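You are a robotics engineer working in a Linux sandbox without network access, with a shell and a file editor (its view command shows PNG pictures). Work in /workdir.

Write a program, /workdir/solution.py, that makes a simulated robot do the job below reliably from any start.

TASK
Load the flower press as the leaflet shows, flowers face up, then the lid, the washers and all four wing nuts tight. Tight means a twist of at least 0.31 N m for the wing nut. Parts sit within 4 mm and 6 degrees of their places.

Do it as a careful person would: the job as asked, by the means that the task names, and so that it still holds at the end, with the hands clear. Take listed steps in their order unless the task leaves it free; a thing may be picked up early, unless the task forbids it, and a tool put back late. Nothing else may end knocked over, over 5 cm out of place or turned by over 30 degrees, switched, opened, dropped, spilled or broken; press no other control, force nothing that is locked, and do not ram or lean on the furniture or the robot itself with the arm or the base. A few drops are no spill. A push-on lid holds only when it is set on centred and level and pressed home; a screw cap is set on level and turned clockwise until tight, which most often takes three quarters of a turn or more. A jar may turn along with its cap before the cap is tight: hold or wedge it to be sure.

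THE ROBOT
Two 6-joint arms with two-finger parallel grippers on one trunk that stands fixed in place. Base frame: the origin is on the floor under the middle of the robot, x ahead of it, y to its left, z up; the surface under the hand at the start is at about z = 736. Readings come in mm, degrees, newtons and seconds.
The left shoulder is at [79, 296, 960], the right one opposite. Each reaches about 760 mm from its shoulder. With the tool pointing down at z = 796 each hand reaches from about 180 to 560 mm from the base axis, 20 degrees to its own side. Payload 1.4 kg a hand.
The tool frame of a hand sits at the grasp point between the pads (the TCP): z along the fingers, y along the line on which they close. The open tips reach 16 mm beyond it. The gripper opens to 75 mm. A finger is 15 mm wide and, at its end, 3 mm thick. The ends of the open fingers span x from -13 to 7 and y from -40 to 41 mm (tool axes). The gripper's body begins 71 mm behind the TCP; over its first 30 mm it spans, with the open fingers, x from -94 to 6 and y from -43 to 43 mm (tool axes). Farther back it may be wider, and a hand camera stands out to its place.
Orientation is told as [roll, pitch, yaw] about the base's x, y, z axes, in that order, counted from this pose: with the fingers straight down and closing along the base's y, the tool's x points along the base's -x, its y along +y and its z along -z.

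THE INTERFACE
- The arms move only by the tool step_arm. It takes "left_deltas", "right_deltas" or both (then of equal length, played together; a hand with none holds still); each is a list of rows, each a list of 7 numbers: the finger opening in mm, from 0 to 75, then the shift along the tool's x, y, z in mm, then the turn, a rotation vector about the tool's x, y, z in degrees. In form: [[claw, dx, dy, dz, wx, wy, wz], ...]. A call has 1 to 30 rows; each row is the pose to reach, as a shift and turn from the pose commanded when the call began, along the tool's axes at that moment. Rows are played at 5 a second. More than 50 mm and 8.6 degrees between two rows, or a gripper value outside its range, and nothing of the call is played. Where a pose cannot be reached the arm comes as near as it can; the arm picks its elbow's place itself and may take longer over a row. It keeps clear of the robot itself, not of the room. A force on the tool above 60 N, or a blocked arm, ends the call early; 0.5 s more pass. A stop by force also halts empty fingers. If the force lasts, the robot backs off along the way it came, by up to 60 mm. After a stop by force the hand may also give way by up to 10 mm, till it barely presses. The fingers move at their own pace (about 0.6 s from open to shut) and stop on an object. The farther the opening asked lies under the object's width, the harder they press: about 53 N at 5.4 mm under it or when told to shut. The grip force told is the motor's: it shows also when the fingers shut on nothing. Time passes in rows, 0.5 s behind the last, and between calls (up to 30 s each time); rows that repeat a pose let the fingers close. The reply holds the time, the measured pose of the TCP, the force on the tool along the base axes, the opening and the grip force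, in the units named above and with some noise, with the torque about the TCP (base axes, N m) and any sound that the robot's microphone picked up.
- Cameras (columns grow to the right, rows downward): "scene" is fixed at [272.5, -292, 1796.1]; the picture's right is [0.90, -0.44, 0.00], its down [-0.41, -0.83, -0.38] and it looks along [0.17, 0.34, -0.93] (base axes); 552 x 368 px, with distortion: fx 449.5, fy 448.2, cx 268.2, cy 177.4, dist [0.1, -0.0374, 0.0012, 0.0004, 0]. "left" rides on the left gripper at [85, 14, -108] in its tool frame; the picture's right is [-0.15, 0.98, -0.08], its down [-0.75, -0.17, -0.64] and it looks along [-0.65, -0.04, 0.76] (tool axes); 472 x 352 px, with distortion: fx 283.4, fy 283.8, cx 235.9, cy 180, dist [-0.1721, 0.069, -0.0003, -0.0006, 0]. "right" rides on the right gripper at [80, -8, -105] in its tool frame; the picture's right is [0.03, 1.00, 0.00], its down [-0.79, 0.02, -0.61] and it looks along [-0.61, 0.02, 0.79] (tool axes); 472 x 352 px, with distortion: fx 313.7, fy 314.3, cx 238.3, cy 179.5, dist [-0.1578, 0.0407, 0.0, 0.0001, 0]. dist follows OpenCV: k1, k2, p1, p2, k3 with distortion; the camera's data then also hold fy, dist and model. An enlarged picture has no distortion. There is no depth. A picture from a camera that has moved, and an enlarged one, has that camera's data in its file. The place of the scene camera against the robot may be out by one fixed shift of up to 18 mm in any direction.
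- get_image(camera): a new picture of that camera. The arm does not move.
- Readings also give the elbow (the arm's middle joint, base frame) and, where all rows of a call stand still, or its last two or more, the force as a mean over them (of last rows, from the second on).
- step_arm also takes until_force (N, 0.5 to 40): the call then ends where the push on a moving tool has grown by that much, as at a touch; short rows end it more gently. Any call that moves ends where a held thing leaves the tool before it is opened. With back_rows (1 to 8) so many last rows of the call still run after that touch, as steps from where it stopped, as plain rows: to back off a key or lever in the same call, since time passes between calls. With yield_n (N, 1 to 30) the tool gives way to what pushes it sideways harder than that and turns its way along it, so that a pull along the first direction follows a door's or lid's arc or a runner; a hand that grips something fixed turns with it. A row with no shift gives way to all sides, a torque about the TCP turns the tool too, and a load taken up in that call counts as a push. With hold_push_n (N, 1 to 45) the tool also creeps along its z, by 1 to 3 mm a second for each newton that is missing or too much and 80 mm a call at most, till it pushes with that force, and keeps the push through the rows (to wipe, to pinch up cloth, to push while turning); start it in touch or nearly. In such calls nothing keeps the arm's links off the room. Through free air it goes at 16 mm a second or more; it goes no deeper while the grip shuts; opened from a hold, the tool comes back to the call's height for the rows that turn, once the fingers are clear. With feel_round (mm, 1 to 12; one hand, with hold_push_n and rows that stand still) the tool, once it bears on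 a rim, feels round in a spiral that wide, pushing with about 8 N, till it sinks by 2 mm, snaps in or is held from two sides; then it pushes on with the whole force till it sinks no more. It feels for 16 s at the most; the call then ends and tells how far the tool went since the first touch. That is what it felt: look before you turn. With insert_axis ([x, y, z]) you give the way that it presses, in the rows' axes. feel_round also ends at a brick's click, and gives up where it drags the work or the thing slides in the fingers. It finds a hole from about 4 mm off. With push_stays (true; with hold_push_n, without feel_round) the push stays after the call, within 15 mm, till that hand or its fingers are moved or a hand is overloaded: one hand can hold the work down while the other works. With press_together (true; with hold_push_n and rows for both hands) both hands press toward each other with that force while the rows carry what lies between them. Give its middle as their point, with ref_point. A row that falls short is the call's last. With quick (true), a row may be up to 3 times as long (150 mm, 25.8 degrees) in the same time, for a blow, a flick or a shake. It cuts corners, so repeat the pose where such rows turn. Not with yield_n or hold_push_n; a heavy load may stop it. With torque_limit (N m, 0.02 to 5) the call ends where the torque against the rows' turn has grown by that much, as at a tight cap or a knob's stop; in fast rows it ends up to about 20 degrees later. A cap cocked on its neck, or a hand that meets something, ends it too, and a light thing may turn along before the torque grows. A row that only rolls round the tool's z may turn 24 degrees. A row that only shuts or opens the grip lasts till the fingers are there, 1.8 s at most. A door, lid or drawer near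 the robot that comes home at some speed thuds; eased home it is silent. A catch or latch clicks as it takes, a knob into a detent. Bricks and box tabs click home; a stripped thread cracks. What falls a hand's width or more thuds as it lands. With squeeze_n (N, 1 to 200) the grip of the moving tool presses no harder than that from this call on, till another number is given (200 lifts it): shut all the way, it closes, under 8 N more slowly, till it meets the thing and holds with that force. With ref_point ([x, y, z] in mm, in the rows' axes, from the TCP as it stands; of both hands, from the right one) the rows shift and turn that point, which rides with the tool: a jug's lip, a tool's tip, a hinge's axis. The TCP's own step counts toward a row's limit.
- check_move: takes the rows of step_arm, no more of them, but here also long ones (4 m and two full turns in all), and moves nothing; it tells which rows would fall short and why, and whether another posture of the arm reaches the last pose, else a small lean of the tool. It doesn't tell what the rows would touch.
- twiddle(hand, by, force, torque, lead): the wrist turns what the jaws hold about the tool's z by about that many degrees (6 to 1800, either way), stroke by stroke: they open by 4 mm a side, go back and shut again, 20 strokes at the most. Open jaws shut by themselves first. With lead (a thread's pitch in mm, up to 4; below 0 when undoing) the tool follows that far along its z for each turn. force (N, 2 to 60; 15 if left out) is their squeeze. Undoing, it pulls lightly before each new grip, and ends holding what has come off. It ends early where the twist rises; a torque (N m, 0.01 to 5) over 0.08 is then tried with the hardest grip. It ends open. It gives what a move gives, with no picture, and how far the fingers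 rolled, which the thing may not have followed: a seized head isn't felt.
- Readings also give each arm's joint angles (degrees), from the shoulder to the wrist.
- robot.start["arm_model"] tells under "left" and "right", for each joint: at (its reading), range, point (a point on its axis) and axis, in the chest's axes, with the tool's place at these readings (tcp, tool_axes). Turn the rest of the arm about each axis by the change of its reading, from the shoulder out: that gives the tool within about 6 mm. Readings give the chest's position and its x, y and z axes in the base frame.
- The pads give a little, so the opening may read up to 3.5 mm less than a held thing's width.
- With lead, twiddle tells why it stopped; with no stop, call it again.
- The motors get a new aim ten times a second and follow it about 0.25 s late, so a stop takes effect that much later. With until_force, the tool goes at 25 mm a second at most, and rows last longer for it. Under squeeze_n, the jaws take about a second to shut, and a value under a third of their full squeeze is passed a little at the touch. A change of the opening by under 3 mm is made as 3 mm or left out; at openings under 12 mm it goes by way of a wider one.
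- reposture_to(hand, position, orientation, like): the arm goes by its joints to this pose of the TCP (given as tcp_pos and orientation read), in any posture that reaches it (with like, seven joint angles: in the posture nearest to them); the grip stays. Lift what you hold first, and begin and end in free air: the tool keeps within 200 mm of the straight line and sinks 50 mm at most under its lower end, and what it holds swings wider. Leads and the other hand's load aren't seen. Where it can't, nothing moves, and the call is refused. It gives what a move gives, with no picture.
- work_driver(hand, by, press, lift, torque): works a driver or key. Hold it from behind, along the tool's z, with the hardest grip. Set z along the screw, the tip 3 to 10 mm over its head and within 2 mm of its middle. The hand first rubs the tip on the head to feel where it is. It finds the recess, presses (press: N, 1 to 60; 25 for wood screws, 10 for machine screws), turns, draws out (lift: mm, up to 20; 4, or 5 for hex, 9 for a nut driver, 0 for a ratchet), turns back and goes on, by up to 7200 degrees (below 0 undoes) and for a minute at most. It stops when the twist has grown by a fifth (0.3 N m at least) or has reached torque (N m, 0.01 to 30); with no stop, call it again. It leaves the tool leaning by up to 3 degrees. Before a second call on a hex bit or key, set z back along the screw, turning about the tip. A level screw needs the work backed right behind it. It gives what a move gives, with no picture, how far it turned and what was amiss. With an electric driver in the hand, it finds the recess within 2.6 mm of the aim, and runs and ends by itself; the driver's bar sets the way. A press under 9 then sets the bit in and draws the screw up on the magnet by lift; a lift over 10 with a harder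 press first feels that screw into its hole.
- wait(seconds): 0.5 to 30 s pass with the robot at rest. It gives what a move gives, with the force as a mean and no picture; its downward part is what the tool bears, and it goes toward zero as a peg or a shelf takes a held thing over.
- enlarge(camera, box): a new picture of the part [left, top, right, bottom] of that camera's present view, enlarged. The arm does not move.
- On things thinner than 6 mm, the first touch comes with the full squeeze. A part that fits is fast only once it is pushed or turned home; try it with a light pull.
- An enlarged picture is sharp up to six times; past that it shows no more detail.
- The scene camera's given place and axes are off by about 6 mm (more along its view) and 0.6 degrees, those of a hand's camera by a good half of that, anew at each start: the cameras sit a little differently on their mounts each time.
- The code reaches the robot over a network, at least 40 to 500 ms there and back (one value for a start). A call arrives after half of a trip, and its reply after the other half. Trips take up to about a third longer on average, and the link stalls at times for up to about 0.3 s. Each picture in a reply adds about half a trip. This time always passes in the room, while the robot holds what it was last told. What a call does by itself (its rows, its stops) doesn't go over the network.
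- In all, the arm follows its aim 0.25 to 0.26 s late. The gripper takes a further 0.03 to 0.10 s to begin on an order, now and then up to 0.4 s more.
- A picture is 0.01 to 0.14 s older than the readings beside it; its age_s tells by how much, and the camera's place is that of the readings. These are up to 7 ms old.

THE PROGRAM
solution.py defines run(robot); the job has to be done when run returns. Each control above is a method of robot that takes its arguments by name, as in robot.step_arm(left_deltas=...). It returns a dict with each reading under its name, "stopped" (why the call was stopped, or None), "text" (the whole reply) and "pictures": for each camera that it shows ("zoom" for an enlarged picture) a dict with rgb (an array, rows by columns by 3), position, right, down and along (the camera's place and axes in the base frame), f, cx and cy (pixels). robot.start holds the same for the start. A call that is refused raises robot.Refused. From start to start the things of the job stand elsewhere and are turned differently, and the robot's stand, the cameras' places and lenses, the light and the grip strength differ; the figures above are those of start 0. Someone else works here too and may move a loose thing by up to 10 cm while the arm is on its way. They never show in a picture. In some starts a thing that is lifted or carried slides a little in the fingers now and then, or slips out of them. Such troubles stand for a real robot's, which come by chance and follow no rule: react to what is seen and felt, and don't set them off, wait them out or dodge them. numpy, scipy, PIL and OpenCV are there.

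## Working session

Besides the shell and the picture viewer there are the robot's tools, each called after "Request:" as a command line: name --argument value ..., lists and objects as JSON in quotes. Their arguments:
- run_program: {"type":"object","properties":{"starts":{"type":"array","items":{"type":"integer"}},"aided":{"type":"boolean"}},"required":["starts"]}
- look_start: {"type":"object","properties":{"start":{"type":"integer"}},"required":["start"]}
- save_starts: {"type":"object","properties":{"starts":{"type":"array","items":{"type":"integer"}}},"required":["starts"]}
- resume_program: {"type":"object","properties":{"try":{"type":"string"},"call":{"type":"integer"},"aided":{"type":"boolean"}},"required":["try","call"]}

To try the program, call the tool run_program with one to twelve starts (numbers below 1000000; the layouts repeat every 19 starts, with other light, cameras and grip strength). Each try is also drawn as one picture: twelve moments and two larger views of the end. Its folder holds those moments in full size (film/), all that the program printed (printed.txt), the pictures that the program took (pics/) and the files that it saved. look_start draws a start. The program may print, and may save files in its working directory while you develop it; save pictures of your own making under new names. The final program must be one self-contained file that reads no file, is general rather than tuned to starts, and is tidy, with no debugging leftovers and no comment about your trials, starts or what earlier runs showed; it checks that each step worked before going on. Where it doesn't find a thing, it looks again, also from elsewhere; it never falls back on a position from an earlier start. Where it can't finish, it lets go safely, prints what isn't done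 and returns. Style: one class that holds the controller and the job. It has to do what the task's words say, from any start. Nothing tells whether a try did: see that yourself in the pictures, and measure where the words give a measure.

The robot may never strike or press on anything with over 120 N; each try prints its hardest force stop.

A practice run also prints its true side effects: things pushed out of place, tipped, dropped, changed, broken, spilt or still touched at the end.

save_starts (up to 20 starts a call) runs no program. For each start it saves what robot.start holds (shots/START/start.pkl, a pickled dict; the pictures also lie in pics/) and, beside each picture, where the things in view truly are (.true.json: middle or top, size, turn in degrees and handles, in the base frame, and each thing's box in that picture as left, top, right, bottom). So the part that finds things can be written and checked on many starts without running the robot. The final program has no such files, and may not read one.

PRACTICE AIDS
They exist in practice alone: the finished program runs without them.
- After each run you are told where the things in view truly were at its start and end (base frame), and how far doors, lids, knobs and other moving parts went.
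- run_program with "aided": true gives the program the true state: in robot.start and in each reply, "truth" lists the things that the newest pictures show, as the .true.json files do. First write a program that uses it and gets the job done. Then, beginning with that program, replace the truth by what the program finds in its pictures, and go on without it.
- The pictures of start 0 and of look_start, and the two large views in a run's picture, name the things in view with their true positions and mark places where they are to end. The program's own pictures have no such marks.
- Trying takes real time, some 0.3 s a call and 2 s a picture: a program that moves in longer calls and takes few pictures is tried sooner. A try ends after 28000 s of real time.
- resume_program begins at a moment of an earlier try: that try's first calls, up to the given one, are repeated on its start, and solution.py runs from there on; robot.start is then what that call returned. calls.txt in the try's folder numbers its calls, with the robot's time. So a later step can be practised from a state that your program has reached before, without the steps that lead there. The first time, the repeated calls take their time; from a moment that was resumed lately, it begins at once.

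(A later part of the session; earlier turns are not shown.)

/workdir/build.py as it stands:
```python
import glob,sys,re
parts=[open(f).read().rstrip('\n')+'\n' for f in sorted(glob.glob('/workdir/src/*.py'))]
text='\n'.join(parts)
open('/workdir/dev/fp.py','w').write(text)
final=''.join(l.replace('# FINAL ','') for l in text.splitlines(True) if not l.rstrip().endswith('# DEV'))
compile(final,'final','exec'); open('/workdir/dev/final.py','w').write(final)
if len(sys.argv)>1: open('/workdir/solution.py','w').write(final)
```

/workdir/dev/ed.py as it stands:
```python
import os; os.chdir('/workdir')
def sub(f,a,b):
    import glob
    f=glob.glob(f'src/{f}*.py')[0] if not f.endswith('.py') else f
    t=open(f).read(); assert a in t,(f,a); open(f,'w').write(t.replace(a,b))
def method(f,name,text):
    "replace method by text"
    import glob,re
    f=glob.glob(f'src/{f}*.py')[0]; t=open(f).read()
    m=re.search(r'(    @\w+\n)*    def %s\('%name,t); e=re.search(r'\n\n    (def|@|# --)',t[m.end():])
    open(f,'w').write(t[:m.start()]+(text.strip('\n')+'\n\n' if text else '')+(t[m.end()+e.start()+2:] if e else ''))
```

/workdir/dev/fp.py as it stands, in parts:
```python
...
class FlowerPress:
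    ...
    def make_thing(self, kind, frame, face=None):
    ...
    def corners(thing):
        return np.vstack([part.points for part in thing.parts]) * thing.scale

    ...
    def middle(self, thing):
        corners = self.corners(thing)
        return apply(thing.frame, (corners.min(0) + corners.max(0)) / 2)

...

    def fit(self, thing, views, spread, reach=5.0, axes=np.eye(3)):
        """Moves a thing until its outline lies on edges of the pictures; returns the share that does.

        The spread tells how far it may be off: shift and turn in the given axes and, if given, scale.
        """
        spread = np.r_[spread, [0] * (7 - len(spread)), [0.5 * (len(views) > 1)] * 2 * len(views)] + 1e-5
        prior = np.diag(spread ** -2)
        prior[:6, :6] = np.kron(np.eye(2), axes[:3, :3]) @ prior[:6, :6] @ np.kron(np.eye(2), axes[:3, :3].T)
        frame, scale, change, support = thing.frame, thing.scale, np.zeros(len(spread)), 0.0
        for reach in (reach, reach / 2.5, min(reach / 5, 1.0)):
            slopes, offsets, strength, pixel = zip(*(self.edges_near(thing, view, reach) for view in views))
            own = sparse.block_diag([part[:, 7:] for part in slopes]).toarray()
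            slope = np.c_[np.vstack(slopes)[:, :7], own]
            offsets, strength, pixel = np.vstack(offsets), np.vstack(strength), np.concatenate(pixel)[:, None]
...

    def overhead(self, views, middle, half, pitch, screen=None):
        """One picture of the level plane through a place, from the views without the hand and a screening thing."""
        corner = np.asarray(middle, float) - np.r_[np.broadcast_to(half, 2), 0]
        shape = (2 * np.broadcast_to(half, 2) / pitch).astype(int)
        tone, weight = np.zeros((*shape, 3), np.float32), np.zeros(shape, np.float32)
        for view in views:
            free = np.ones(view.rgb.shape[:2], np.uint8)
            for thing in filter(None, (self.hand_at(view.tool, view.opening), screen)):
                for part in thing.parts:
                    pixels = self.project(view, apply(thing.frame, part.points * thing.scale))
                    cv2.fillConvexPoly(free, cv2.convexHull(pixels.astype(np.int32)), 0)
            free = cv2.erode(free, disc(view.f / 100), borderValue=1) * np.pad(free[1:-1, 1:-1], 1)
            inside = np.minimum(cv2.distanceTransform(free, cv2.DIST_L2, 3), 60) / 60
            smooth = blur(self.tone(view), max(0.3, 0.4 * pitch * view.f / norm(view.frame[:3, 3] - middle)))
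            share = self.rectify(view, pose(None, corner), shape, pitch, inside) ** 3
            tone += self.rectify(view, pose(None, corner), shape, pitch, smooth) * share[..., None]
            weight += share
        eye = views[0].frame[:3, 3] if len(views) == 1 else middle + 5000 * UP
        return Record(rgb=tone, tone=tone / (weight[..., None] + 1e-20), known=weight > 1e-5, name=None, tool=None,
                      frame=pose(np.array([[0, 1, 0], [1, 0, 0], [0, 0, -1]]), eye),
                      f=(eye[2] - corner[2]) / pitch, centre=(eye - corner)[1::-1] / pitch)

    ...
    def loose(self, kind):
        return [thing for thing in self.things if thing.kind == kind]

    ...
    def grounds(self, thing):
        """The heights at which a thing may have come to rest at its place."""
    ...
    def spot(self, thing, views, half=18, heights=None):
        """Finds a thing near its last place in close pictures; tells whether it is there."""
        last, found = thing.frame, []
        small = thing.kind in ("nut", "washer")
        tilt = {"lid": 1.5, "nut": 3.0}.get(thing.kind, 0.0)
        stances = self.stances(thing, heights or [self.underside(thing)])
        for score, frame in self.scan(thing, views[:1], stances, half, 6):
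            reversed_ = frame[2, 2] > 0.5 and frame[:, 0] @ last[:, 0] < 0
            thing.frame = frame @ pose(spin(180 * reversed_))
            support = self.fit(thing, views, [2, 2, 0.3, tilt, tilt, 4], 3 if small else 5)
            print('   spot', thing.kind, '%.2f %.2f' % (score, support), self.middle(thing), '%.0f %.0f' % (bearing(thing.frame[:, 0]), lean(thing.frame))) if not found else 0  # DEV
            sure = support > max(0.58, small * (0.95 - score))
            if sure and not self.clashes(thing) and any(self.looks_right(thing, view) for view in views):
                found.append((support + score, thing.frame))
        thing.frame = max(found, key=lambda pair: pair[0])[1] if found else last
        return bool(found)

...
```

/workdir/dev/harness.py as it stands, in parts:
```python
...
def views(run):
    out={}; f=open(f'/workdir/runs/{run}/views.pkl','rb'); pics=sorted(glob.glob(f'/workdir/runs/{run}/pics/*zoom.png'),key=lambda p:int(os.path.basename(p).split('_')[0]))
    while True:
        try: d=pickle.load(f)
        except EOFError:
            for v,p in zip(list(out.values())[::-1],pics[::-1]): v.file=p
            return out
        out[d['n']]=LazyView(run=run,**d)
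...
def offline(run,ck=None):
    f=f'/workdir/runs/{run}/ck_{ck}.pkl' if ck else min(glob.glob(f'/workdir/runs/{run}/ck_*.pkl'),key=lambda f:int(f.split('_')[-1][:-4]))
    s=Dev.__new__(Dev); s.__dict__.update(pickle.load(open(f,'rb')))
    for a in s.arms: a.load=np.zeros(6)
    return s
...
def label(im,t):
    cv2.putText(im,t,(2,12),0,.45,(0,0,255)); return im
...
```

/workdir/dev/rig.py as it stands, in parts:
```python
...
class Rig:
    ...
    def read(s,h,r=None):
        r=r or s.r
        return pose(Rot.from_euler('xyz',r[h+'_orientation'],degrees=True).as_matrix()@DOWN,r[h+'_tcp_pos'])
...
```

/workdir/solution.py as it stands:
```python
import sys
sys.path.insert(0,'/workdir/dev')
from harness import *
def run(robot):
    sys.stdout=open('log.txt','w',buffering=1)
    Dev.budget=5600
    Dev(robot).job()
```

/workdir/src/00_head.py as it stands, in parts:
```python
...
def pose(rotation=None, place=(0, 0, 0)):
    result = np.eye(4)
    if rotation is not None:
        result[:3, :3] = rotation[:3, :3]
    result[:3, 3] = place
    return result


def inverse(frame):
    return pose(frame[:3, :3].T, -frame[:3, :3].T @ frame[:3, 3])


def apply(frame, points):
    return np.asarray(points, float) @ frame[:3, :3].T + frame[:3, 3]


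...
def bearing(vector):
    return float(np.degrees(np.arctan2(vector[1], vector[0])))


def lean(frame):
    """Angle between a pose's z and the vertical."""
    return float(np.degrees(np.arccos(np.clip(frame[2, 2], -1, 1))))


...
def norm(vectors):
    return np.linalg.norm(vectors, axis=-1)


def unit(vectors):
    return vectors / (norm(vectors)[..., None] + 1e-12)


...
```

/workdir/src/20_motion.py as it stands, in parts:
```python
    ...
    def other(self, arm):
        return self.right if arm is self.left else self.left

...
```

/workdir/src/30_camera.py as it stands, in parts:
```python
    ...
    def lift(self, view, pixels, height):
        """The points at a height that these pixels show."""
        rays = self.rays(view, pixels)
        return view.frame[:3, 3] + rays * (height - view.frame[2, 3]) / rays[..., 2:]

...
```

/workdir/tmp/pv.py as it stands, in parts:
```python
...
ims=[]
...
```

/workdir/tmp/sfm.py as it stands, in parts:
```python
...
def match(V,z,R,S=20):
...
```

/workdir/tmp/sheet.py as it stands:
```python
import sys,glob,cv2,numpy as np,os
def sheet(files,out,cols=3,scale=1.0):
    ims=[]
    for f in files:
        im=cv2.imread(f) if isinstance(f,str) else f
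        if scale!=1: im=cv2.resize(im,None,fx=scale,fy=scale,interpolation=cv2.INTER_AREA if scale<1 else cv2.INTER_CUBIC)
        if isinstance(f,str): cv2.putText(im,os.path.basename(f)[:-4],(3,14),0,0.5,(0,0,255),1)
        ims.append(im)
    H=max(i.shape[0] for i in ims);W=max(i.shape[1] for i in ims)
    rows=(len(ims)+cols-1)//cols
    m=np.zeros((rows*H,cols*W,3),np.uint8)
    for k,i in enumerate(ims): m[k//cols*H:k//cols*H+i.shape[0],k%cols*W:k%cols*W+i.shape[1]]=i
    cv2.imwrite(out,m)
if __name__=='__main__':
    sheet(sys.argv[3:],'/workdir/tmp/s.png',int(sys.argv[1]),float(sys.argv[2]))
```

```bash
cd /workdir && python3 - <<'E'
import re,glob,collections
D=collections.defaultdict(list)
for f in glob.glob('runs/02[89]_start*/log.txt'):
    t=open(f).read()
    for m in re.finditer(r'support ([\d.]+)\n  sits (\w+) .*\n(CK (\w+))?',t): D[(m[4] if m[4] in('washer','lid',None) else 'card')].append(float(m[1]))
for k,v in D.items(): print(k,len(v),sorted(v)[:14])
W=collections.defaultdict(list)
for f in glob.glob('runs/02[89]_start*/log.txt'):
    k=None
    for l in open(f):
        m=re.match(r"grasp (\w+) .*?\('\w+', \[\((.*?)\)",l)
        if m: k=m[1]+' '+m[2].split()[-1]
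        if l.startswith('  seized'): W[k].append(float(l.split()[1]))
for k,v in sorted(W.items()): v.sort(); print(k,len(v),v[:5],v[-5:])
E
cat tmp/w4.py; python3 tmp/ev.py 'CK lid' 'STEP close' 12 029_start{7,9,10,11,14}
```

```text
card 134 [0.71, 0.73, 0.73, 0.75, 0.76, 0.76, 0.77, 0.77, 0.78, 0.81, 0.81, 0.81, 0.81, 0.82]
lid 17 [0.87, 0.88, 0.88, 0.89, 0.9, 0.91, 0.91, 0.91, 0.92, 0.92, 0.93, 0.93, 0.93, 0.94]
washer 61 [0.78, 0.83, 0.83, 0.84, 0.84, 0.84, 0.84, 0.85, 0.85, 0.85, 0.85, 0.86, 0.86, 0.86]
None 6 [0.0, 0.05, 0.24, 0.4, 0.42, 0.6]
base 54 25 [58.4, 58.4, 58.4, 58.5, 58.9] [62.7, 64.1, 64.1, 64.4, 64.8]
base 67 89 [23.0, 23.0, 23.0, 23.0, 23.0] [25.2, 25.2, 25.2, 25.2, 25.2]
card -0.4 37 [45.5, 45.8, 45.8, 45.9, 46.2] [50.4, 50.5, 50.6, 50.7, 50.8]
card -2 7 [46.2, 47.3, 48.8, 48.8, 48.8] [48.8, 48.8, 48.8, 49.3, 49.6]
card -4.5 93 [45.8, 45.9, 45.9, 46.0, 46.0] [51.0, 51.0, 51.0, 51.0, 51.3]
lid 17 20 [22.4, 22.8, 22.9, 23.0, 23.0] [24.8, 24.9, 24.9, 25.2, 25.4]
nut 10 1 [2.4] [2.4]
nut 11.5 2 [2.4, 2.6] [2.4, 2.6]
nut 13 19 [28.5, 28.5, 28.6, 30.0, 30.4] [31.5, 31.7, 31.7, 31.8, 31.8]
nut 6.5 56 [2.2, 2.2, 2.3, 2.3, 2.3] [2.7, 2.8, 2.8, 2.8, 2.9]
nut 9 6 [2.3, 2.6, 11.8, 13.2, 13.8] [2.6, 11.8, 13.2, 13.8, 16.5]
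tray np.float64(-134.8632790303705 2 [3.2, 3.2] [3.2, 3.2]
tray np.float64(-135.68018238747405 1 [3.4] [3.4]
tray np.float64(-137.5679496532081 2 [3.2, 3.2] [3.2, 3.2]
tray np.float64(-139.5 2 [3.5, 3.5] [3.5, 3.5]
tray np.float64(-143.40027080461692 2 [3.6, 3.6] [3.6, 3.6]
tray np.float64(-143.56998710072864 2 [3.5, 3.5] [3.5, 3.5]
tray np.float64(-144.37147251557866 2 [3.5, 3.5] [3.5, 3.5]
tray np.float64(-144.57143934293134 1 [3.6] [3.6]
tray np.float64(-144.6893487468729 2 [3.5, 3.5] [3.5, 3.5]
tray np.float64(-146.46124883649762 2 [3.6, 3.6] [3.6, 3.6]
tray np.float64(-147.52492226878377 2 [3.5, 3.8] [3.5, 3.8]
tray np.float64(-147.66253283264805 2 [3.6, 3.6] [3.6, 3.6]
tray np.float64(-147.7028903951825 2 [3.6, 3.6] [3.6, 3.6]
tray np.float64(-147.77273523707325 2 [3.6, 3.6] [3.6, 3.6]
tray np.float64(-148.74441652041952 2 [3.6, 3.6] [3.6, 3.6]
tray np.float64(-148.78099634924268 2 [3.7, 3.7] [3.7, 3.7]
tray np.float64(-149.86197524047702 2 [3.8, 3.8] [3.8, 3.8]
tray np.float64(-150.33970435260977 2 [3.8, 3.8] [3.8, 3.8]
tray np.float64(-150.87044480452894 2 [3.6, 3.8] [3.6, 3.8]
tray np.float64(-153.87978348536325 4 [3.8, 3.8, 3.8, 3.8] [3.8, 3.8, 3.8, 3.8]
washer -0.4 3 [0.0, 3.8, 8.8] [0.0, 3.8, 8.8]
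washer -4.5 64 [11.2, 14.7, 15.0, 15.2, 15.2] [17.3, 17.3, 17.5, 17.5, 17.5]
import sys; sys.path.insert(0,'dev')
from harness import *
V=views('021_start0'); s=offline('021_start0',951)
ns=[n for n in V if 2362<n<2425]
for n in ns[-6:]: print(n,V[n].angles,V[n].tool[:3,3],V[n].tool[:3,0],V[n].tool[:3,2],V[n].frame[:3,3], s.chain(s.right,V[n].angles)[2][2:5].round().tolist())
ims=[label(cv2.resize(np.ascontiguousarray(V[n].rgb[:350,:470,::-1]),(245,182),interpolation=cv2.INTER_AREA),str(n)) for n in ns][:24]
while len(ims)%6: ims.append(ims[0]*0)
cv2.imwrite('tmp/s.png',np.vstack([np.hstack(ims[i:i+6]) for i in range(0,len(ims),6)]))
== 029_start7 135
 s.71/.59 s.71/.63 s.72/.74 s.69/.59
 wash 537,-169,750 r(0,0,-4.5),285,0,0,0 c1.3 s.50/.92.. GRIP17.3 g-7.4 sup0.91 SITST CK washer 828
 wash 554,-220,750 r(0,0,-4.5),105,0,0,0 c1.2 s.55/.87.. GRIP17.5 g-8.4 sup0.90 SITST CK washer 867
 wash 572,-278,750 r(0,0,-4.5),105,0,0,0 c1.5 s.55/.88.. GRIP17.3 g-10.2 sup0.89 SITST CK washer 908
 wash 589,-327,740 r(0,0,-0.4),105,0,0,0 c8.1 s.46/.68... GRIP8.8 h.31 s.20/.30 s.61/.82
 wash 585,-363,740 r(0,0,-0.4),345,0,16,0 c11.3 s.52/.95!!!! s.67/.58 s.56/.50 s.14/.29 s.14/.28 s.13/.35 s.12/.21 s.53/.59
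 wash 586,-357,740 None s.67/.58
 wash 585,-362,740 r(0,0,-0.4),0,0,16,0 c10.9 s.53/.95!!!! s.70/.58
 wash 586,-363,740 r(0,0,-0.4),15,0,16,0 c11.0 s.53/.94!!!! s.70/.59
 wash 586,-363,740 r(0,0,-0.4),0,0,24,0 c12.5 s.53/.94!!!! s.67/.58
 wash 599,-364,740 r(0,0,-0.4),15,0,24,0 c12.4 s.53/.94!!!! s.74/.59
 wash 601,-365,737 None s.75/.59
== 029_start9 5
 s.70/.57 s.68/.52 s.15/.33 s.13/.53 s.13/.23 s.57/.53 s.47/.45 s.13/.24 s.12/.29 s.12/.23 s.67/.60 s.68/.78 s.73/.79 s.39/.39 s.15/.32 s.15/.34 s.14/.33 s.14/.30 s.13/.30 s.30/.48 s.18/.35 s.13/.28 s.40/.50 s.16/.33 s.14/.35 s.31
 wash 519,-130,760 r(0,0,-4.5),120,0,0,0 c1.3 s.53/.86.. GRIP15.4 g-10.5 sup0.87 SITST CK washer 872
 wash 530,-181,759 r(0,0,-4.5),105,0,0,0 c1.2 s.51/.88.. GRIP16.2 g-8.4 sup0.87 SITST CK washer 906
 wash 550,-282,759 r(0,0,-4.5),105,0,0,0 c1.3 s.52/.88.. GRIP15.4 g-9.4 sup0.88 SITST CK washer 946 s.71/.59
 wash 539,-234,759 r(0,0,-4.5),105,0,0,0 c1.1 s.53/.86.. GRIP16.1 g-10.9 sup0.88 SITST CK washer 1009 CK STEP close_press
== 029_start10 8
 s.68/.55 s.62/.55 s.15/.21 s.15/.29 s.14/.31 s.48/.54 s.46/.43 s.18/.55 s.18/.56 s.14/.31 s.13/.28 s.69/.58 s.68/.79 s.70/.59 s.26/.34 s.18/.47 s.17/.42 s.25/.33 s.15/.48 s.30/.28 s.13/.17 s.32/.28 s.27/.30 s.13/.18 s.24/.38 s.21
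 wash 349,-20,801 l(0,0,-0.4),285,0,0,0 c7.7 s.20/.82 s.17/.00 s.17/.82
 wash 344,-10,801 l(0,0,-0.4),255,0,0,0 c7.0 s.21/.60 s.20/.76 s.20/.93
 wash 536,-145,759 r(0,0,-4.5),285,0,0,0 c1.3 s.52/.91.. GRIP16.4 g-8.5 sup0.86 SITST CK washer 907
 wash 545,-197,760 r(0,0,-4.5),105,0,0,0 c1.2 s.51/.88.. GRIP16.8 g-9.5 sup0.89 SITST CK washer 943
 wash 555,-254,760 r(0,0,-4.5),105,0,0,0 c1.3 s.52/.89.. GRIP16.8 g-8.9 sup0.92 SITST CK washer 979
 wash 344,-10,801 l(0,0,-0.4),15,0,0,0 c7.0 s.20/.80 s.23/.00 s.22/.61 s.17/.53 s.16/.66 s.23/.59 s.23/.61 s.22/.59 s.19/.00 s.18/.23 s.18/.13 s.71/.59
 wash 565,-316,759 r(0,0,-4.5),90,0,0,0 c1.4 s.54/.86.. GRIP16.4 g-9.6 sup0.90 SITST CK washer 1051 CK STEP close_press
== 029_start11 9
 s.74/.55 s.70/.55 s.13/.56 s.55/.56 s.49/.43 s.16/.32 s.15/.31 s.14/.23 s.13/.27 s.76/.79 s.70/.56 s.70/.73 s.74/.77 s.28/.35 s.18/.29 s.17/.30 s.12/.32 s.18/.21 s.16/.23 s.13/.34 s.29/.37 s.16/.24 s.13/.33 s.12/.18 s.26/.38 s.13
 wash 318,-2,800 l(0,0,-0.4),45,0,0,0 c6.8 s.20/.65 s.18/.70 s.17/.00 s.16/.72 s.15/.00 s.14/.69 s.23/.62 s.20/.00 s.19/.40 s.19/.39 s.18/.00 s.18/.38 s.17/.19 s.16/.22 s.15/.66 s.15/.20 s.14/.17 s.12/.52
 wash 518,-167,762 r(0,0,-4.5),105,0,0,0 c1.1 s.53/.89. s.76/.78
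 wash 523,-56,762 r(0,0,-4.5),285,0,0,0 c2.1 s.49/.86. s.71/.70
 wash 528,-3,762 l(0,0,-4.5),75,0,0,-7 c5.3 s.55/.85.!. GRIP16.0 g-10.1 sup0.87 SITST CK washer 1004
 wash 518,-167,762 r(0,0,-4.5),90,0,0,0 c1.2 s.49/.87.. GRIP15.6 g-7.8 sup0.86 SITST CK washer 1042
 wash 522,-56,762 r(0,0,-4.5),270,0,0,0 c3.6 s.47/.88.. GRIP15.6 g-8.6 sup0.88 SITST CK washer 1095 s.74/.55 s.73/.55 s.14/.34 s.13/.56 s.13/.28 s.13/.24 s.56/.56 s.49/.44 s.16/.30 s.15/.31 s.15/.32 s.14/.32 s.26/.33 s.18/.33 s.16
 wash 319,-3,800 l(0,0,-0.4),30,0,0,0 c6.8 s.20/.00 s.19/.73 s.18/.00 s.17/.76 s.17/.76 s.17/.00 s.24/.49 s.19/.16 s.19/.40 s.19/.00 s.18/.49 s.16/.72 s.16/.21 s.16/.00 s.16/.27 s.15/.16 s.15/.21 s.13/.48 s.73/.73
 wash 523,-117,762 r(0,0,-4.5),270,0,0,0 c1.8 s.47/.88.. GRIP15.2 g-8.0 sup0.85 SITST CK washer 1314 CK STEP close_press
== 029_start14 9
 s.68/.59 s.72/.82 s.70/.59 s.32/.40 s.29/.40 s.26/.41 s.45/.56 s.42/.58 s.39/.58 s.15/.40 s.15/.39 s.13/.40 s.12/.41 s.13/.41 s.12/.41 s.13/.41 s.12/.41 s.12/.41 s.13/.41 s.12/.41 s.29/.39 s.18/.40 s.16/.33 s.16/.41 s.16/.44 s.13
 wash 350,-33,797 r(0,0,-0.4),255,0,0,0 c7.0 s.15/.00 s.15/.00 s.15/.65 s.14/.00 s.14/.70 s.13/.67 s.18/.77 s.18/.57 s.17/.00 s.16/.83
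 wash 356,-27,797 r(0,0,-0.4),225,0,0,0 c7.0 s.17/.74 s.16/.66 s.16/.67 s.15/.00 s.15/.00 s.14/.75 s.19/.69 s.19/.70 s.16/.52 s.16/.67 s.14/.74 s.14/.25 s.17/.33 s.16/.31 s.15/.32 s.14/.73 s.14/.68 s.13/.74
 wash 578,-221,756 r(0,0,-4.5),105,0,0,0 c3.1 s.57/.85.. GRIP16.6 g-0.3 g-9.4 sup0.83 SITST CK washer 1708
 wash 596,-330,756 r(0,0,-4.5),105,0,0,-7 c4.6 s.58/.85!!. GRIP11.2 s.65/.51 s.45/.40 s.18/.32 s.12/.24 s.48/.45 s.39/.45 s.20/.25 s.16/.24 s.15/.29 s.15/.25
 wash 604,-382,756 r(0,0,-4.5),90,0,0,-7 c5.1 s.56/.85.. GRIP16.6 h.86 g-9.1 sup0.86 SITST CK washer 1803 s.71/.53 s.50/.47 s.21/.36 s.21/.56 s.19/.32 s.13/.22 s.54/.55 s.51/.48 s.25/.29 s.24/.31 s.63/.51 s.46/.44 s.20/.32 s.46/.6
 wash 354,-34,798 r(0,0,-0.4),195,0,0,0 c7.0 s.19/.67 s.17/.68 s.15/.74 s.15/.57 s.15/.00 s.12/.00 s.19/.67 s.19/.58 s.18/.42 s.18/.75 s.16/.00 s.15/.47 s.18/.30 s.16/.26 s.16/.25 s.16/.24 s.15/.65 s.13/.77
 wash 616,-328,746 r(0,0,-0.4),15,0,24,0 c12.5 s.38/.68 s.63/.53 s.45/.43 s.18/.49 s.48/.49 s.38/.40 s.21/.25 s.15/.28 s.12/.38 s.71/.53 s.52/.48 s.21/.34 s.21/.56 s.13/.22 s.13/.22 s.56/.56 s.53/.48 s.26/.28 s.26/.32 s.16/.32 s.1
 wash 616,-327,746 r(0,0,-0.4),0,0,24,0 c12.5 s.40/.68!!!! s.62/.53 s.43/.42 s.18/.47 s.13/.27 s.46/.48 s.38/.43 s.22/.24 s.18/.30 s.15/.26 CK fail 2193
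```

```bash
cd /workdir && cat tmp/pv.py; awk '/CK lid/{on=1} on && /grasp washer/{k++} k==2||k==3' runs/029_start11/log.txt | cut -c1-200 | head; python3 - <<'E'
import sys; sys.path.insert(0,'/workdir/dev')
from harness import *
V=views('029_start11'); ims=[]
for n,v in V.items():
    if 800<n<1004 and v.name=='right' and 25<v.opening<40:
        T=[t for t in v.truth if 'washer' in t['name'] and 'tray' not in t['name']]; p=apply(v.tool,[0,0,16])
        t=min(T,key=lambda t:norm(t['centre']-p)); print(n,p,t['centre'],t['tilt'])
        ims.append(label(cv2.resize(np.ascontiguousarray(v.rgb[...,::-1]),(330,246)),str(n)))
while len(ims)%3: ims.append(ims[0]*0)
cv2.imwrite('tmp/s.png',np.vstack([np.hstack(ims[i:i+3]) for i in range(0,len(ims),3)]))
E
```

```text
"""pv.py RUN kind lo hi [cols scale] | RUN kind n1,n2,...  contact sheet of views with nearest truth of kind"""
import sys; sys.path.insert(0,'/workdir/dev'); sys.path.insert(0,'/workdir/tmp')
from harness import *
from sheet import sheet
run,kind=sys.argv[1:3]; V=views(run); a=sys.argv[3:]
if ',' in a[0]: ns=[int(n) for n in a[0].split(',') if n]; a=a[1:]
else: ns=[n for n in V if int(a[0])<=n<=int(a[1])]; a=a[2:]
cols,sc=(int(a[0]),float(a[1])) if a else (5,0.62)
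ims=[]
for n in ns[:25]:
    v=V[n]; im=cv2.resize(np.ascontiguousarray(v.rgb[...,::-1]),None,fx=sc,fy=sc,interpolation=cv2.INTER_AREA)
    T=[t for t in v.truth or [] if kind in t['name'] and 'tray' not in t['name']]
    T.sort(key=lambda t:norm(FlowerPress.project(v,t['centre'])-[236,176]))
    txt='%d %s '%(n,v.name[0])+(' '.join('%d'%c for c in T[0]['centre'])+' y%d t%d'%(T[0]['yaw'],T[0]['tilt']) if T else '')
    cv2.rectangle(im,(0,0),(300,15),(255,255,255),-1); ims.append(label(im,txt))
sheet(ims,'/workdir/tmp/s.png',cols); print(len(ns))
grasp washer [ 517.65 -166.74  761.97] ('right', [(0, 0, -4.5), 105, 0, 0, 0], 32, '1.1')
   spot washer 0.53 0.89 [ 516.03 -166.55  762.15] 1 0
   settled [-1.35 -0.59 -1.33 -0.97  0.35  0.  ] [ 22.54  57.34  66.9   54.22  88.82 -86.1 ]
   spot washer 0.76 0.78 [ 517.79 -166.88  761.96] 1 0
grasp washer [522.73 -56.15 762.17] ('right', [(0, 0, -4.5), 285, 0, 0, 0], 32, '2.1')
   spot washer 0.49 0.86 [524.17 -57.92 762.44] 0 0
   settled [ 0.23  0.24 -0.35 -0.12 -0.38 -0.01] [23.45 69.79 42.69 66.89 89.23 95.69]
   spot washer 0.71 0.70 [522.26 -55.82 762.21] -0 0
824 [317.21  -9.92 849.13] [522.0, -50.0, 761.0] 0
825 [317.21  -9.92 849.13] [522.0, -50.0, 761.0] 0
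934 [ 517.42 -162.69  792.  ] [519.0, -161.0, 761.0] 0
936 [ 516.52 -164.88  760.63] [519.0, -161.0, 761.0] 0
941 [ 517.36 -162.94  757.93] [519.0, -161.0, 761.0] 0
948 [520.59 -58.5  783.02] [522.0, -50.0, 761.0] 0
950 [525.82 -57.1  760.9 ] [522.0, -50.0, 761.0] 0
952 [522.55 -58.45 757.21] [522.0, -50.0, 761.0] 0
```

View /workdir/tmp/s.png

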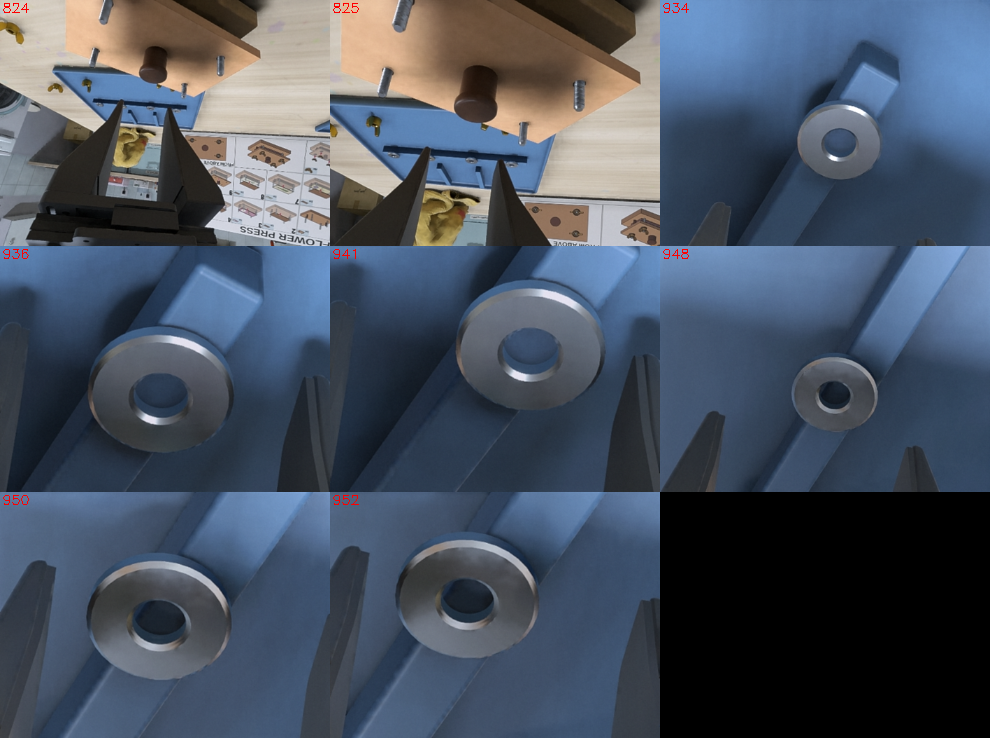

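```bash
cd /workdir && python3 - <<'E'
import sys; sys.path.insert(0,'/workdir/dev')
from ed import *
sub('50','''    def fit(self, thing, views, spread, reach=5.0, axes=np.eye(3)):''','''    def fit(self, thing, views, spread, reach=5.0, axes=np.eye(3), slack=0.5):''')
sub('50','''shift and turn in the given axes and, if given, scale.
''','''shift and turn in the given axes and, if given, scale.
        The slack tells how far the pictures may disagree with each other.
''')
sub('50','[0.5 * (len(views) > 1)]','[slack * (len(views) > 1)]')
sub('50','''    def overhead(self''','''    def best_fit(self, thing, starts, *how, enough=0.72):
        """Fits a thing from one pose after another until it fits well enough; the first is favoured."""
        found = []
        for thing.frame in starts:
            support = self.fit(thing, *how)
            found.append((support - 0.05 * bool(found), support, thing.frame))
            if found[-1][0] > enough:
                break
        _, support, thing.frame = max(found, key=lambda entry: entry[0])
        self.tries = len(found)  # DEV
        return support

    def overhead(self''')
sub('55','3 if small else 5)','3 if small else 5, slack=2.0)')
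E
python3 build.py; cat > tmp/i1.py <<'E'
"offline replay of inspect pairs near small things"
import sys,io,contextlib; sys.path.insert(0,'/workdir/dev')
from harness import *
def pairs(run):
    V=views(run); ns=sorted(V)
    for a,b in zip(ns,ns[1:]):
        A,B=V[a],V[b]
        if A.name==B.name!='scene' and 1<b-a<5 and A.opening>70 and B.opening>70 and A.f>600 and B.f>600: yield A,B
def state(run,n):
    cks=sorted(int(f.split('_')[-1][:-4]) for f in glob.glob(f'runs/{run}/ck_*.pkl'))
    return offline(run,max([c for c in cks if c<n]+[cks[1]]))
if __name__=='__main__':
  kind=sys.argv[1]
  for run in sys.argv[2:]:
    import re; n0=int(re.search(r'CK lid (\d+)',open(f'runs/{run}/log.txt').read())[1]) if kind=='washer' else 0; out=[];neg=[]
    for A,B in list(p for p in pairs(run) if p[0].n>n0)[:22]:
        s=state(run,A.n); mid=np.array(A.rgb.shape[1::-1])/2
        z=min((s.table+14,s.table+60),key=lambda z:norm(s.lift(A,mid,z)-s.lift(B,mid,z))); p=s.lift(A,mid,z)
        s.things=[t for t in s.things if t.kind!=kind]
        T=[t for t in A.truth if kind in t['name'] and 'tray' not in t['name'] and norm(t['centre'][:2]-p[:2])<30]
        t=s.make_thing(kind,pose(None,p))
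        if kind=='nut': t.rests=s.NUT_RESTS
        buf=io.StringIO()
        with contextlib.redirect_stdout(buf): ok=any(s.spot(t,o,25,s.grounds(t)) for o in([A,B],[B,A]))
        txt='%d:'%A.n+('%.2f/%.2f z%d'%(*s.spotted,t.frame[2,3]-s.table) if ok else '-')
        if T:
            u=min(T,key=lambda u:norm(u['centre']-s.middle(t))); out.append(txt+(' dz%.0f t%d/%d'%((s.middle(t)-u['centre'])[2],lean(t.frame),u['tilt']) if ok else '(z%d t%d d%d)'%(u['centre'][2]-s.table,u['tilt'],norm(u['centre'][:2]-p[:2]))))
        else: neg.append(txt if ok else '-')
    print(run,'POS',' | '.join(out),'\n    NEG',' '.join(neg),flush=True)
E
python3 - <<'E'
import sys; sys.path.insert(0,'/workdir/dev')
from ed import *
sub('55','''                found.append((support + score, thing.frame))
''','''                found.append((support + score, thing.frame))
                if found[-1][0] >= max(f[0] for f in found): self.spotted = score, support  # DEV
''')
E
python3 build.py; (python3 tmp/i1.py washer 029_start{7,9,10} 028_start{1,6} > tmp/o1.txt 2>&1 & python3 tmp/i1.py washer 029_start{11,13,14,16,18} > tmp/o2.txt 2>&1; wait); cat tmp/o1.txt tmp/o2.txt | sed 's/ t0\/0//g'
```

```text
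029_start7 POS 771:0.70/0.65 z13 dz1 | 773:0.54/0.79 z3 dz-9 | 775:0.67/0.65 z13 dz1 | 779:0.66/0.72 z13 dz1 | 783:0.70/0.60 z3 dz-9 | 930:-(z3 t0 d26) | 958:0.68/0.67 z3 dz1 | 986:0.68/0.59 z3 dz1 | 988:0.53/0.60 z3 dz1 | 990:0.69/0.58 z3 dz1 | 1018:0.55/0.59 z3 dz1 | 1046:0.54/0.58 z3 dz1 | 1074:0.68/0.58 z3 dz1 | 1102:0.72/0.59 z0 dz-2 | 1104:0.54/0.60 z3 dz1 | 1106:0.72/0.58 z0 dz-2 | 1108:0.54/0.59 z3 dz1 | 1110:0.76/0.59 z0 dz-2 | 1112:0.54/0.60 z0 dz-2 | 1114:0.71/0.58 z3 dz1 
    NEG - -
029_start9 POS 730:-(z14 t0 d1) | 732:-(z14 t0 d25) | 734:0.66/0.85 z13 dz0 | 736:0.54/0.83 z13 dz0 | 738:0.68/0.77 z13 dz0 | 740:0.53/0.79 z13 dz0 | 742:0.73/0.79 z13 dz0 | 744:-(z14 t0 d27) 
    NEG - - - - - - - - - - - - - -
029_start10 POS 763:-(z12 t0 d10) | 765:0.47/0.86 z13 dz2 | 767:0.69/0.59 z13 dz2 | 769:0.51/0.81 z13 dz2 | 771:0.71/0.79 z13 dz2 | 773:0.50/0.83 z13 dz2 | 775:0.70/0.61 z13 dz2 
    NEG - - - - - - - - - - - - - - -
028_start1 POS 697:0.72/0.59 z13 dz0 | 699:0.53/0.84 z13 dz0 | 701:0.70/0.85 z13 dz0 | 703:-(z14 t0 d25) | 705:0.69/0.79 z13 dz0 | 707:0.55/0.83 z13 dz0 | 709:0.73/0.64 z13 dz0 | 1022:-(z52 t0 d27) 
    NEG - - -
028_start6 POS 2593:0.69/0.66 z13 dz0 | 2595:-(z14 t0 d28) | 2597:0.68/0.86 z13 dz0 | 2599:-(z14 t0 d27) | 2601:0.69/0.88 z13 dz0 | 2603:0.52/0.85 z13 dz0 | 2605:0.68/0.70 z13 dz0 
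    NEG 
029_start11 POS 852:-(z13 t0 d3) | 856:0.72/0.79 z13 dz1 | 858:0.54/0.86 z13 dz1 | 860:0.55/0.70 z13 dz1 | 862:0.55/0.83 z13 dz1 | 864:0.73/0.76 z13 dz1 
    NEG - - - - - - - - - - - - - - - -
029_start13 POS 880:0.72/0.68 z13 dz1 | 882:0.51/0.77 z3 dz-9 | 884:0.71/0.71 z13 dz1 | 886:0.54/0.78 z3 dz-9 | 888:0.71/0.69 z13 dz1 | 890:0.59/0.74 z13 dz1 | 892:0.70/0.77 z13 dz1 | 1093:-(z65 t55 d1) | 1095:-(z65 t55 d6) 
    NEG - - - - - - - - - - - - -
029_start14 POS 1494:0.68/0.84 z13 dz2 | 1498:0.71/0.82 z13 dz2 | 1500:0.52/0.86 z13 dz2 | 1502:0.70/0.79 z13 dz2 | 1506:-(z10 t61 d4) 
    NEG - - - - - - - - - - - - - - - - -
029_start16 POS 887:0.73/0.78 z13 dz1 | 889:0.54/0.86 z13 dz1 | 891:0.68/0.76 z13 dz1 | 895:0.73/0.76 z13 dz1 | 897:-(z13 t0 d25) | 899:0.70/0.75 z13 dz1 | 991:0.71/0.75 z13 dz1 
    NEG -
029_start18 POS 794:0.59/0.74 z13 dz3 | 796:0.52/0.80 z3 dz-7 | 798:0.61/0.76 z13 dz3 | 802:0.54/0.69 z13 dz3 | 804:0.54/0.78 z3 dz-7 | 806:0.55/0.72 z13 dz3 
    NEG - - - - -
```

```bash
cd /workdir && cat > tmp/i2.py <<'E'
import sys; sys.path.insert(0,'/workdir/tmp')
from i1 import *
import re
for run in sys.argv[1:]:
    n0=int(re.search(r'CK lid (\d+)',open(f'runs/{run}/log.txt').read())[1]); k=0
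    for A,B in list(p for p in pairs(run) if p[0].n>n0)[:9]:
        s=state(run,A.n); mid=np.array(A.rgb.shape[1::-1])/2; z=s.table+14; p=s.lift(A,mid,z)
        if norm(p-s.lift(B,mid,z))>8: continue
        T=[t for t in A.truth if 'washer' in t['name'] and 'tray' not in t['name'] and norm(t['centre'][:2]-p[:2])<20]
        if not T: continue
        s.things=[t for t in s.things if t.kind!='washer']; P=[]
        for v in(A,B):
            R=[]
            for h in(13.5,3.5):
                t=s.make_thing('washer',pose(None,p)); s.spotted=(0,0)
                with contextlib.redirect_stdout(io.StringIO()): s.spot(t,[v],25,[s.table+h])
                R.append((t.frame[:2,3],s.spotted))
            P.append(R)
        print(run[-7:],A.n,P[0][0][0],'B-A',P[1][0][0]-P[0][0][0],'floor',P[1][1][0]-P[0][1][0],' '.join('%.2f/%.2f'%r[1] for R in P for r in R),'%.0f %.0f'%tuple(np.degrees(np.arccos(unit(v.frame[:3,3]-p)[2])) for v in(A,B)),flush=True)
E
(python3 tmp/i2.py 029_start{7,9,10} 028_start{1,6} > tmp/o1.txt 2>&1 & python3 tmp/i2.py 029_start{11,13,14,16,18} > tmp/o2.txt 2>&1; wait); cat tmp/o1.txt tmp/o2.txt
```

```text
_start7 771 [ 536.5  -168.27] B-A [-0.59  3.57] floor [3.71 6.46] 0.70/0.86 0.70/0.78 0.49/0.84 0.53/0.80 7 31
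_start7 775 [ 554.02 -219.23] B-A [-0.8  -2.94] floor [ 3.52 -1.09] 0.67/0.84 0.71/0.77 0.56/0.81 0.58/0.79 7 30
_start7 779 [ 571.92 -276.9 ] B-A [-0.43 -3.01] floor [ 2.93 -1.97] 0.66/0.83 0.68/0.80 0.55/0.84 0.57/0.79 13 29
_start7 783 [ 586.38 -326.98] B-A [-0.82 -3.99] floor [ 2.47 -3.57] 0.63/0.80 0.71/0.81 0.54/0.88 0.55/0.80 18 34
_start7 958 [ 581.19 -364.09] B-A [-3.44  1.64] floor [-0.16  2.11] 0.51/0.62 0.65/0.80 0.48/0.71 0.49/0.89 18 34
_start9 730 [ 539.49 -232.9 ] B-A [1.19 4.01] floor [5.1  6.43] 0.72/0.82 0.66/0.75 0.57/0.80 0.50/0.72 5 27
_start9 734 [ 550.38 -281.78] B-A [-0.67  0.12] floor [4.12 1.59] 0.66/0.87 0.63/0.79 0.51/0.83 0.53/0.76 11 32
_start9 738 [ 529.34 -182.27] B-A [1.08 2.01] floor [5.13 4.75] 0.68/0.79 0.64/0.74 0.53/0.79 0.45/0.68 5 27
_start9 742 [ 518.04 -130.1 ] B-A [2.18 1.21] floor [6.05 4.34] 0.73/0.84 0.70/0.78 0.51/0.80 0.44/0.73 5 28
start10 763 [ 565.27 -316.67] B-A [2.12 3.29] floor [8.32 2.39] 0.66/0.78 0.60/0.70 0.48/0.86 0.53/0.71 8 35
start10 767 [ 553.93 -253.62] B-A [ 3.78 -0.45] floor [8.67 0.53] 0.69/0.80 0.65/0.72 0.52/0.81 0.47/0.71 7 28
start10 771 [ 544.33 -197.4 ] B-A [2.2  0.39] floor [8.22 2.27] 0.71/0.81 0.64/0.72 0.53/0.84 0.47/0.72 5 29
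start10 775 [ 535.94 -144.79] B-A [5.91 1.14] floor [11.81  3.47] 0.70/0.83 0.65/0.75 0.51/0.82 0.46/0.70 5 29
_start1 705 [ 515.13 -197.15] B-A [2.04 0.88] floor [6.6  2.62] 0.69/0.81 0.66/0.78 0.53/0.83 0.46/0.70 3 26
_start1 709 [ 501.37 -139.72] B-A [3.42 1.06] floor [7.62 3.67] 0.73/0.81 0.71/0.78 0.53/0.84 0.46/0.72 3 26
_start6 2593 [ 484.31 -195.49] B-A [0.3 3.2] floor [4.7  6.22] 0.69/0.91 0.70/0.83 0.53/0.83 0.50/0.75 7 29
_start6 2597 [ 483.98 -247.74] B-A [0.51 0.65] floor [4.96 2.99] 0.68/0.90 0.68/0.81 0.54/0.83 0.52/0.75 7 29
_start6 2601 [ 490.52 -301.3 ] B-A [ 0.48 -1.12] floor [4.88 0.66] 0.69/0.92 0.68/0.83 0.51/0.85 0.49/0.76 7 28
_start6 2605 [ 482.31 -138.37] B-A [1.51 2.27] floor [5.69 5.91] 0.68/0.89 0.70/0.83 0.53/0.86 0.47/0.77 7 30
start11 852 [ 521.83 -118.37] B-A [0.7  3.98] floor [5.53 7.69] 0.75/0.74 0.75/0.77 0.55/0.86 0.54/0.74 5 33
start11 856 [ 517.43 -166.72] B-A [0.4  0.02] floor [5.41 3.07] 0.72/0.71 0.72/0.77 0.55/0.87 0.53/0.74 5 33
start11 860 [522.18 -57.29] B-A [1.59 2.61] floor [6.24 6.81] 0.72/0.72 0.73/0.77 0.55/0.85 0.51/0.74 5 33
start11 864 [527.52  -3.95] B-A [0.69 2.32] floor [6.55 8.22] 0.73/0.75 0.72/0.78 0.51/0.84 0.50/0.68 5 40
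start13 880 [ 484.71 -253.23] B-A [1.98 2.27] floor [4.77 3.32] 0.72/0.72 0.69/0.75 0.54/0.78 0.51/0.75 6 22
start13 884 [ 488.65 -189.91] B-A [0.73 0.3 ] floor [3.52 1.83] 0.71/0.70 0.73/0.76 0.53/0.78 0.54/0.77 6 23
start13 888 [ 490.85 -132.3 ] B-A [2.83 0.38] floor [5.57 2.4 ] 0.71/0.71 0.73/0.76 0.58/0.79 0.54/0.77 6 24
start13 892 [493.63 -76.21] B-A [1.96 0.87] floor [5.82 4.22] 0.70/0.80 0.71/0.78 0.51/0.81 0.52/0.77 6 30
start14 1494 [ 602.86 -381.44] B-A [ 1.5  -0.61] floor [ 7.58 -1.74] 0.68/0.85 0.66/0.77 0.49/0.87 0.52/0.74 8 35
start14 1498 [ 578.44 -220.17] B-A [ 0.05 -2.14] floor [ 4.81 -1.78] 0.71/0.82 0.64/0.71 0.52/0.86 0.48/0.74 5 29
start14 1502 [ 595.51 -330.97] B-A [-0.01  2.07] floor [6.16 1.77] 0.70/0.83 0.65/0.76 0.50/0.86 0.54/0.74 8 35
start14 1506 [ 576.18 -274.09] B-A [0.93 3.17] floor [6.69 2.7 ] 0.00/0.00 0.00/0.00 0.45/0.70 0.41/0.71 13 29
start16 887 [ 530.45 -179.25] B-A [-0.83  0.35] floor [4.88 1.97] 0.73/0.68 0.65/0.66 0.54/0.87 0.50/0.79 1 30
start16 891 [524.63  -8.52] B-A [-0.92  1.59] floor [5.53 5.98] 0.68/0.69 0.57/0.59 0.50/0.90 0.50/0.76 1 36
start16 895 [525.65 -64.23] B-A [0.38 1.08] floor [5.91 3.84] 0.73/0.70 0.65/0.65 0.53/0.85 0.51/0.79 0 30
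start16 899 [ 529.71 -120.06] B-A [-1.49 -0.25] floor [4.09 1.94] 0.70/0.67 0.62/0.62 0.56/0.86 0.56/0.78 0 30
start16 991 [526.64 -62.92] B-A [ 1.85 -0.16] floor [7.4  2.59] 0.71/0.69 0.65/0.68 0.56/0.84 0.51/0.77 0 31
start18 794 [ 513.7 -189.5] B-A [-1.49 -0.47] floor [ 4.   -0.14] 0.59/0.70 0.53/0.67 0.50/0.80 0.49/0.79 3 27
start18 798 [510.02 -18.77] B-A [-0.65  1.36] floor [5.41 4.15] 0.61/0.75 0.59/0.71 0.50/0.83 0.52/0.77 3 33
start18 802 [ 510.05 -134.93] B-A [-0.85 -1.31] floor [ 4.76 -0.6 ] 0.54/0.63 0.49/0.58 0.49/0.78 0.53/0.77 3 27
start18 806 [511.8  -74.42] B-A [ 1.8  -0.29] floor [6.98 1.36] 0.55/0.67 0.50/0.60 0.51/0.79 0.50/0.75 3 27
```

```bash
cd /workdir && python3 - <<'E'
import sys,re; sys.path.insert(0,'/workdir/tmp')
from i1 import *
for run in sorted(glob.glob('runs/02[89]_start*')):
    run=run[5:]; t=open(f'runs/{run}/log.txt').read(); m=re.search(r'CK washer (\d+)',t)
    if not m: continue
    s=offline(run,int(m[1])); tray=min(s.loose('tray'),key=lambda t:t.frame[1,3])
    P=[np.array(x.split(),float) for x in re.findall(r'grasp washer \[(.*?)\]',t)][:7]
    P=[apply(inverse(tray.frame),p) for p in P if p[2]<s.table+30]
    print(run,'%.0f'%bearing(tray.frame[:,0]),np.ptp(s.corners(tray),axis=0).round(),' '.join('(%.0f,%.0f,%.0f)'%tuple(p) for p in P))
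E
```

```text
028_start1 18 [249. 251.  14.] (-8,82,15) (-13,24,15) (-12,-35,15) (-12,-84,15)
028_start2 -14 [256. 262.  14.] (-13,-85,15) (-11,-29,15) (-13,35,15) (-14,88,15)
028_start3 14 [256. 258.  14.] (-11,87,15) (-15,28,15) (-11,-31,15) (-12,-92,15)
028_start4 0 [240. 242.  14.] (-11,-85,15) (-9,-35,15) (-8,79,15) (-6,25,15)
028_start5 11 [234. 237.  14.] (-10,77,15) (-10,24,15) (-10,-29,15) (-14,-77,15)
028_start6 2 [237. 239.  14.] (-9,80,15) (-10,23,15) (-12,-30,15) (-7,-84,15)
028_start8 3 [240. 241.  14.] (-11,80,15) (-11,20,15) (-12,-33,15) (-11,-89,15)
029_start0 -2 [244. 248.  14.] (-13,-87,15) (-11,-29,15) (-11,30,15) (-10,81,15)
029_start10 11 [253. 253.  14.] (-9,82,15) (-10,28,15) (-11,-29,15) (-13,-93,15)
029_start11 -4 [248. 249.  14.] (-10,-84,15) (-13,26,15) (-12,80,15) (-10,-85,15) (-13,27,15)
029_start12 1 [258. 259.  14.] (-15,32,15) (-10,87,15) (-10,-28,15) (-10,-94,15)
029_start13 -3 [251. 252.  14.] (-12,-92,15) (-11,-30,15) (-11,28,15) (-11,84,15)
029_start14 10 [237. 243.  14.] (-8,79,15) (-10,-31,15) (-11,-84,15) (11,-33,5)
029_start16 3 [251. 254.  14.] (-11,87,15) (-12,31,15) (-11,-25,15)
029_start18 1 [255. 260.  14.] (-13,-31,15) (-11,86,15) (-9,30,15) (-11,-85,15)
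029_start7 17 [253. 254.  14.] (-13,80,15) (-11,26,15) (-10,-35,15) (-8,-86,5) (-22,-120,5) (-19,-114,5) (-22,-119,5)
029_start9 11 [235. 236.  14.] (-10,76,15) (-10,23,15) (-9,-79,15) (-11,-30,15)
```

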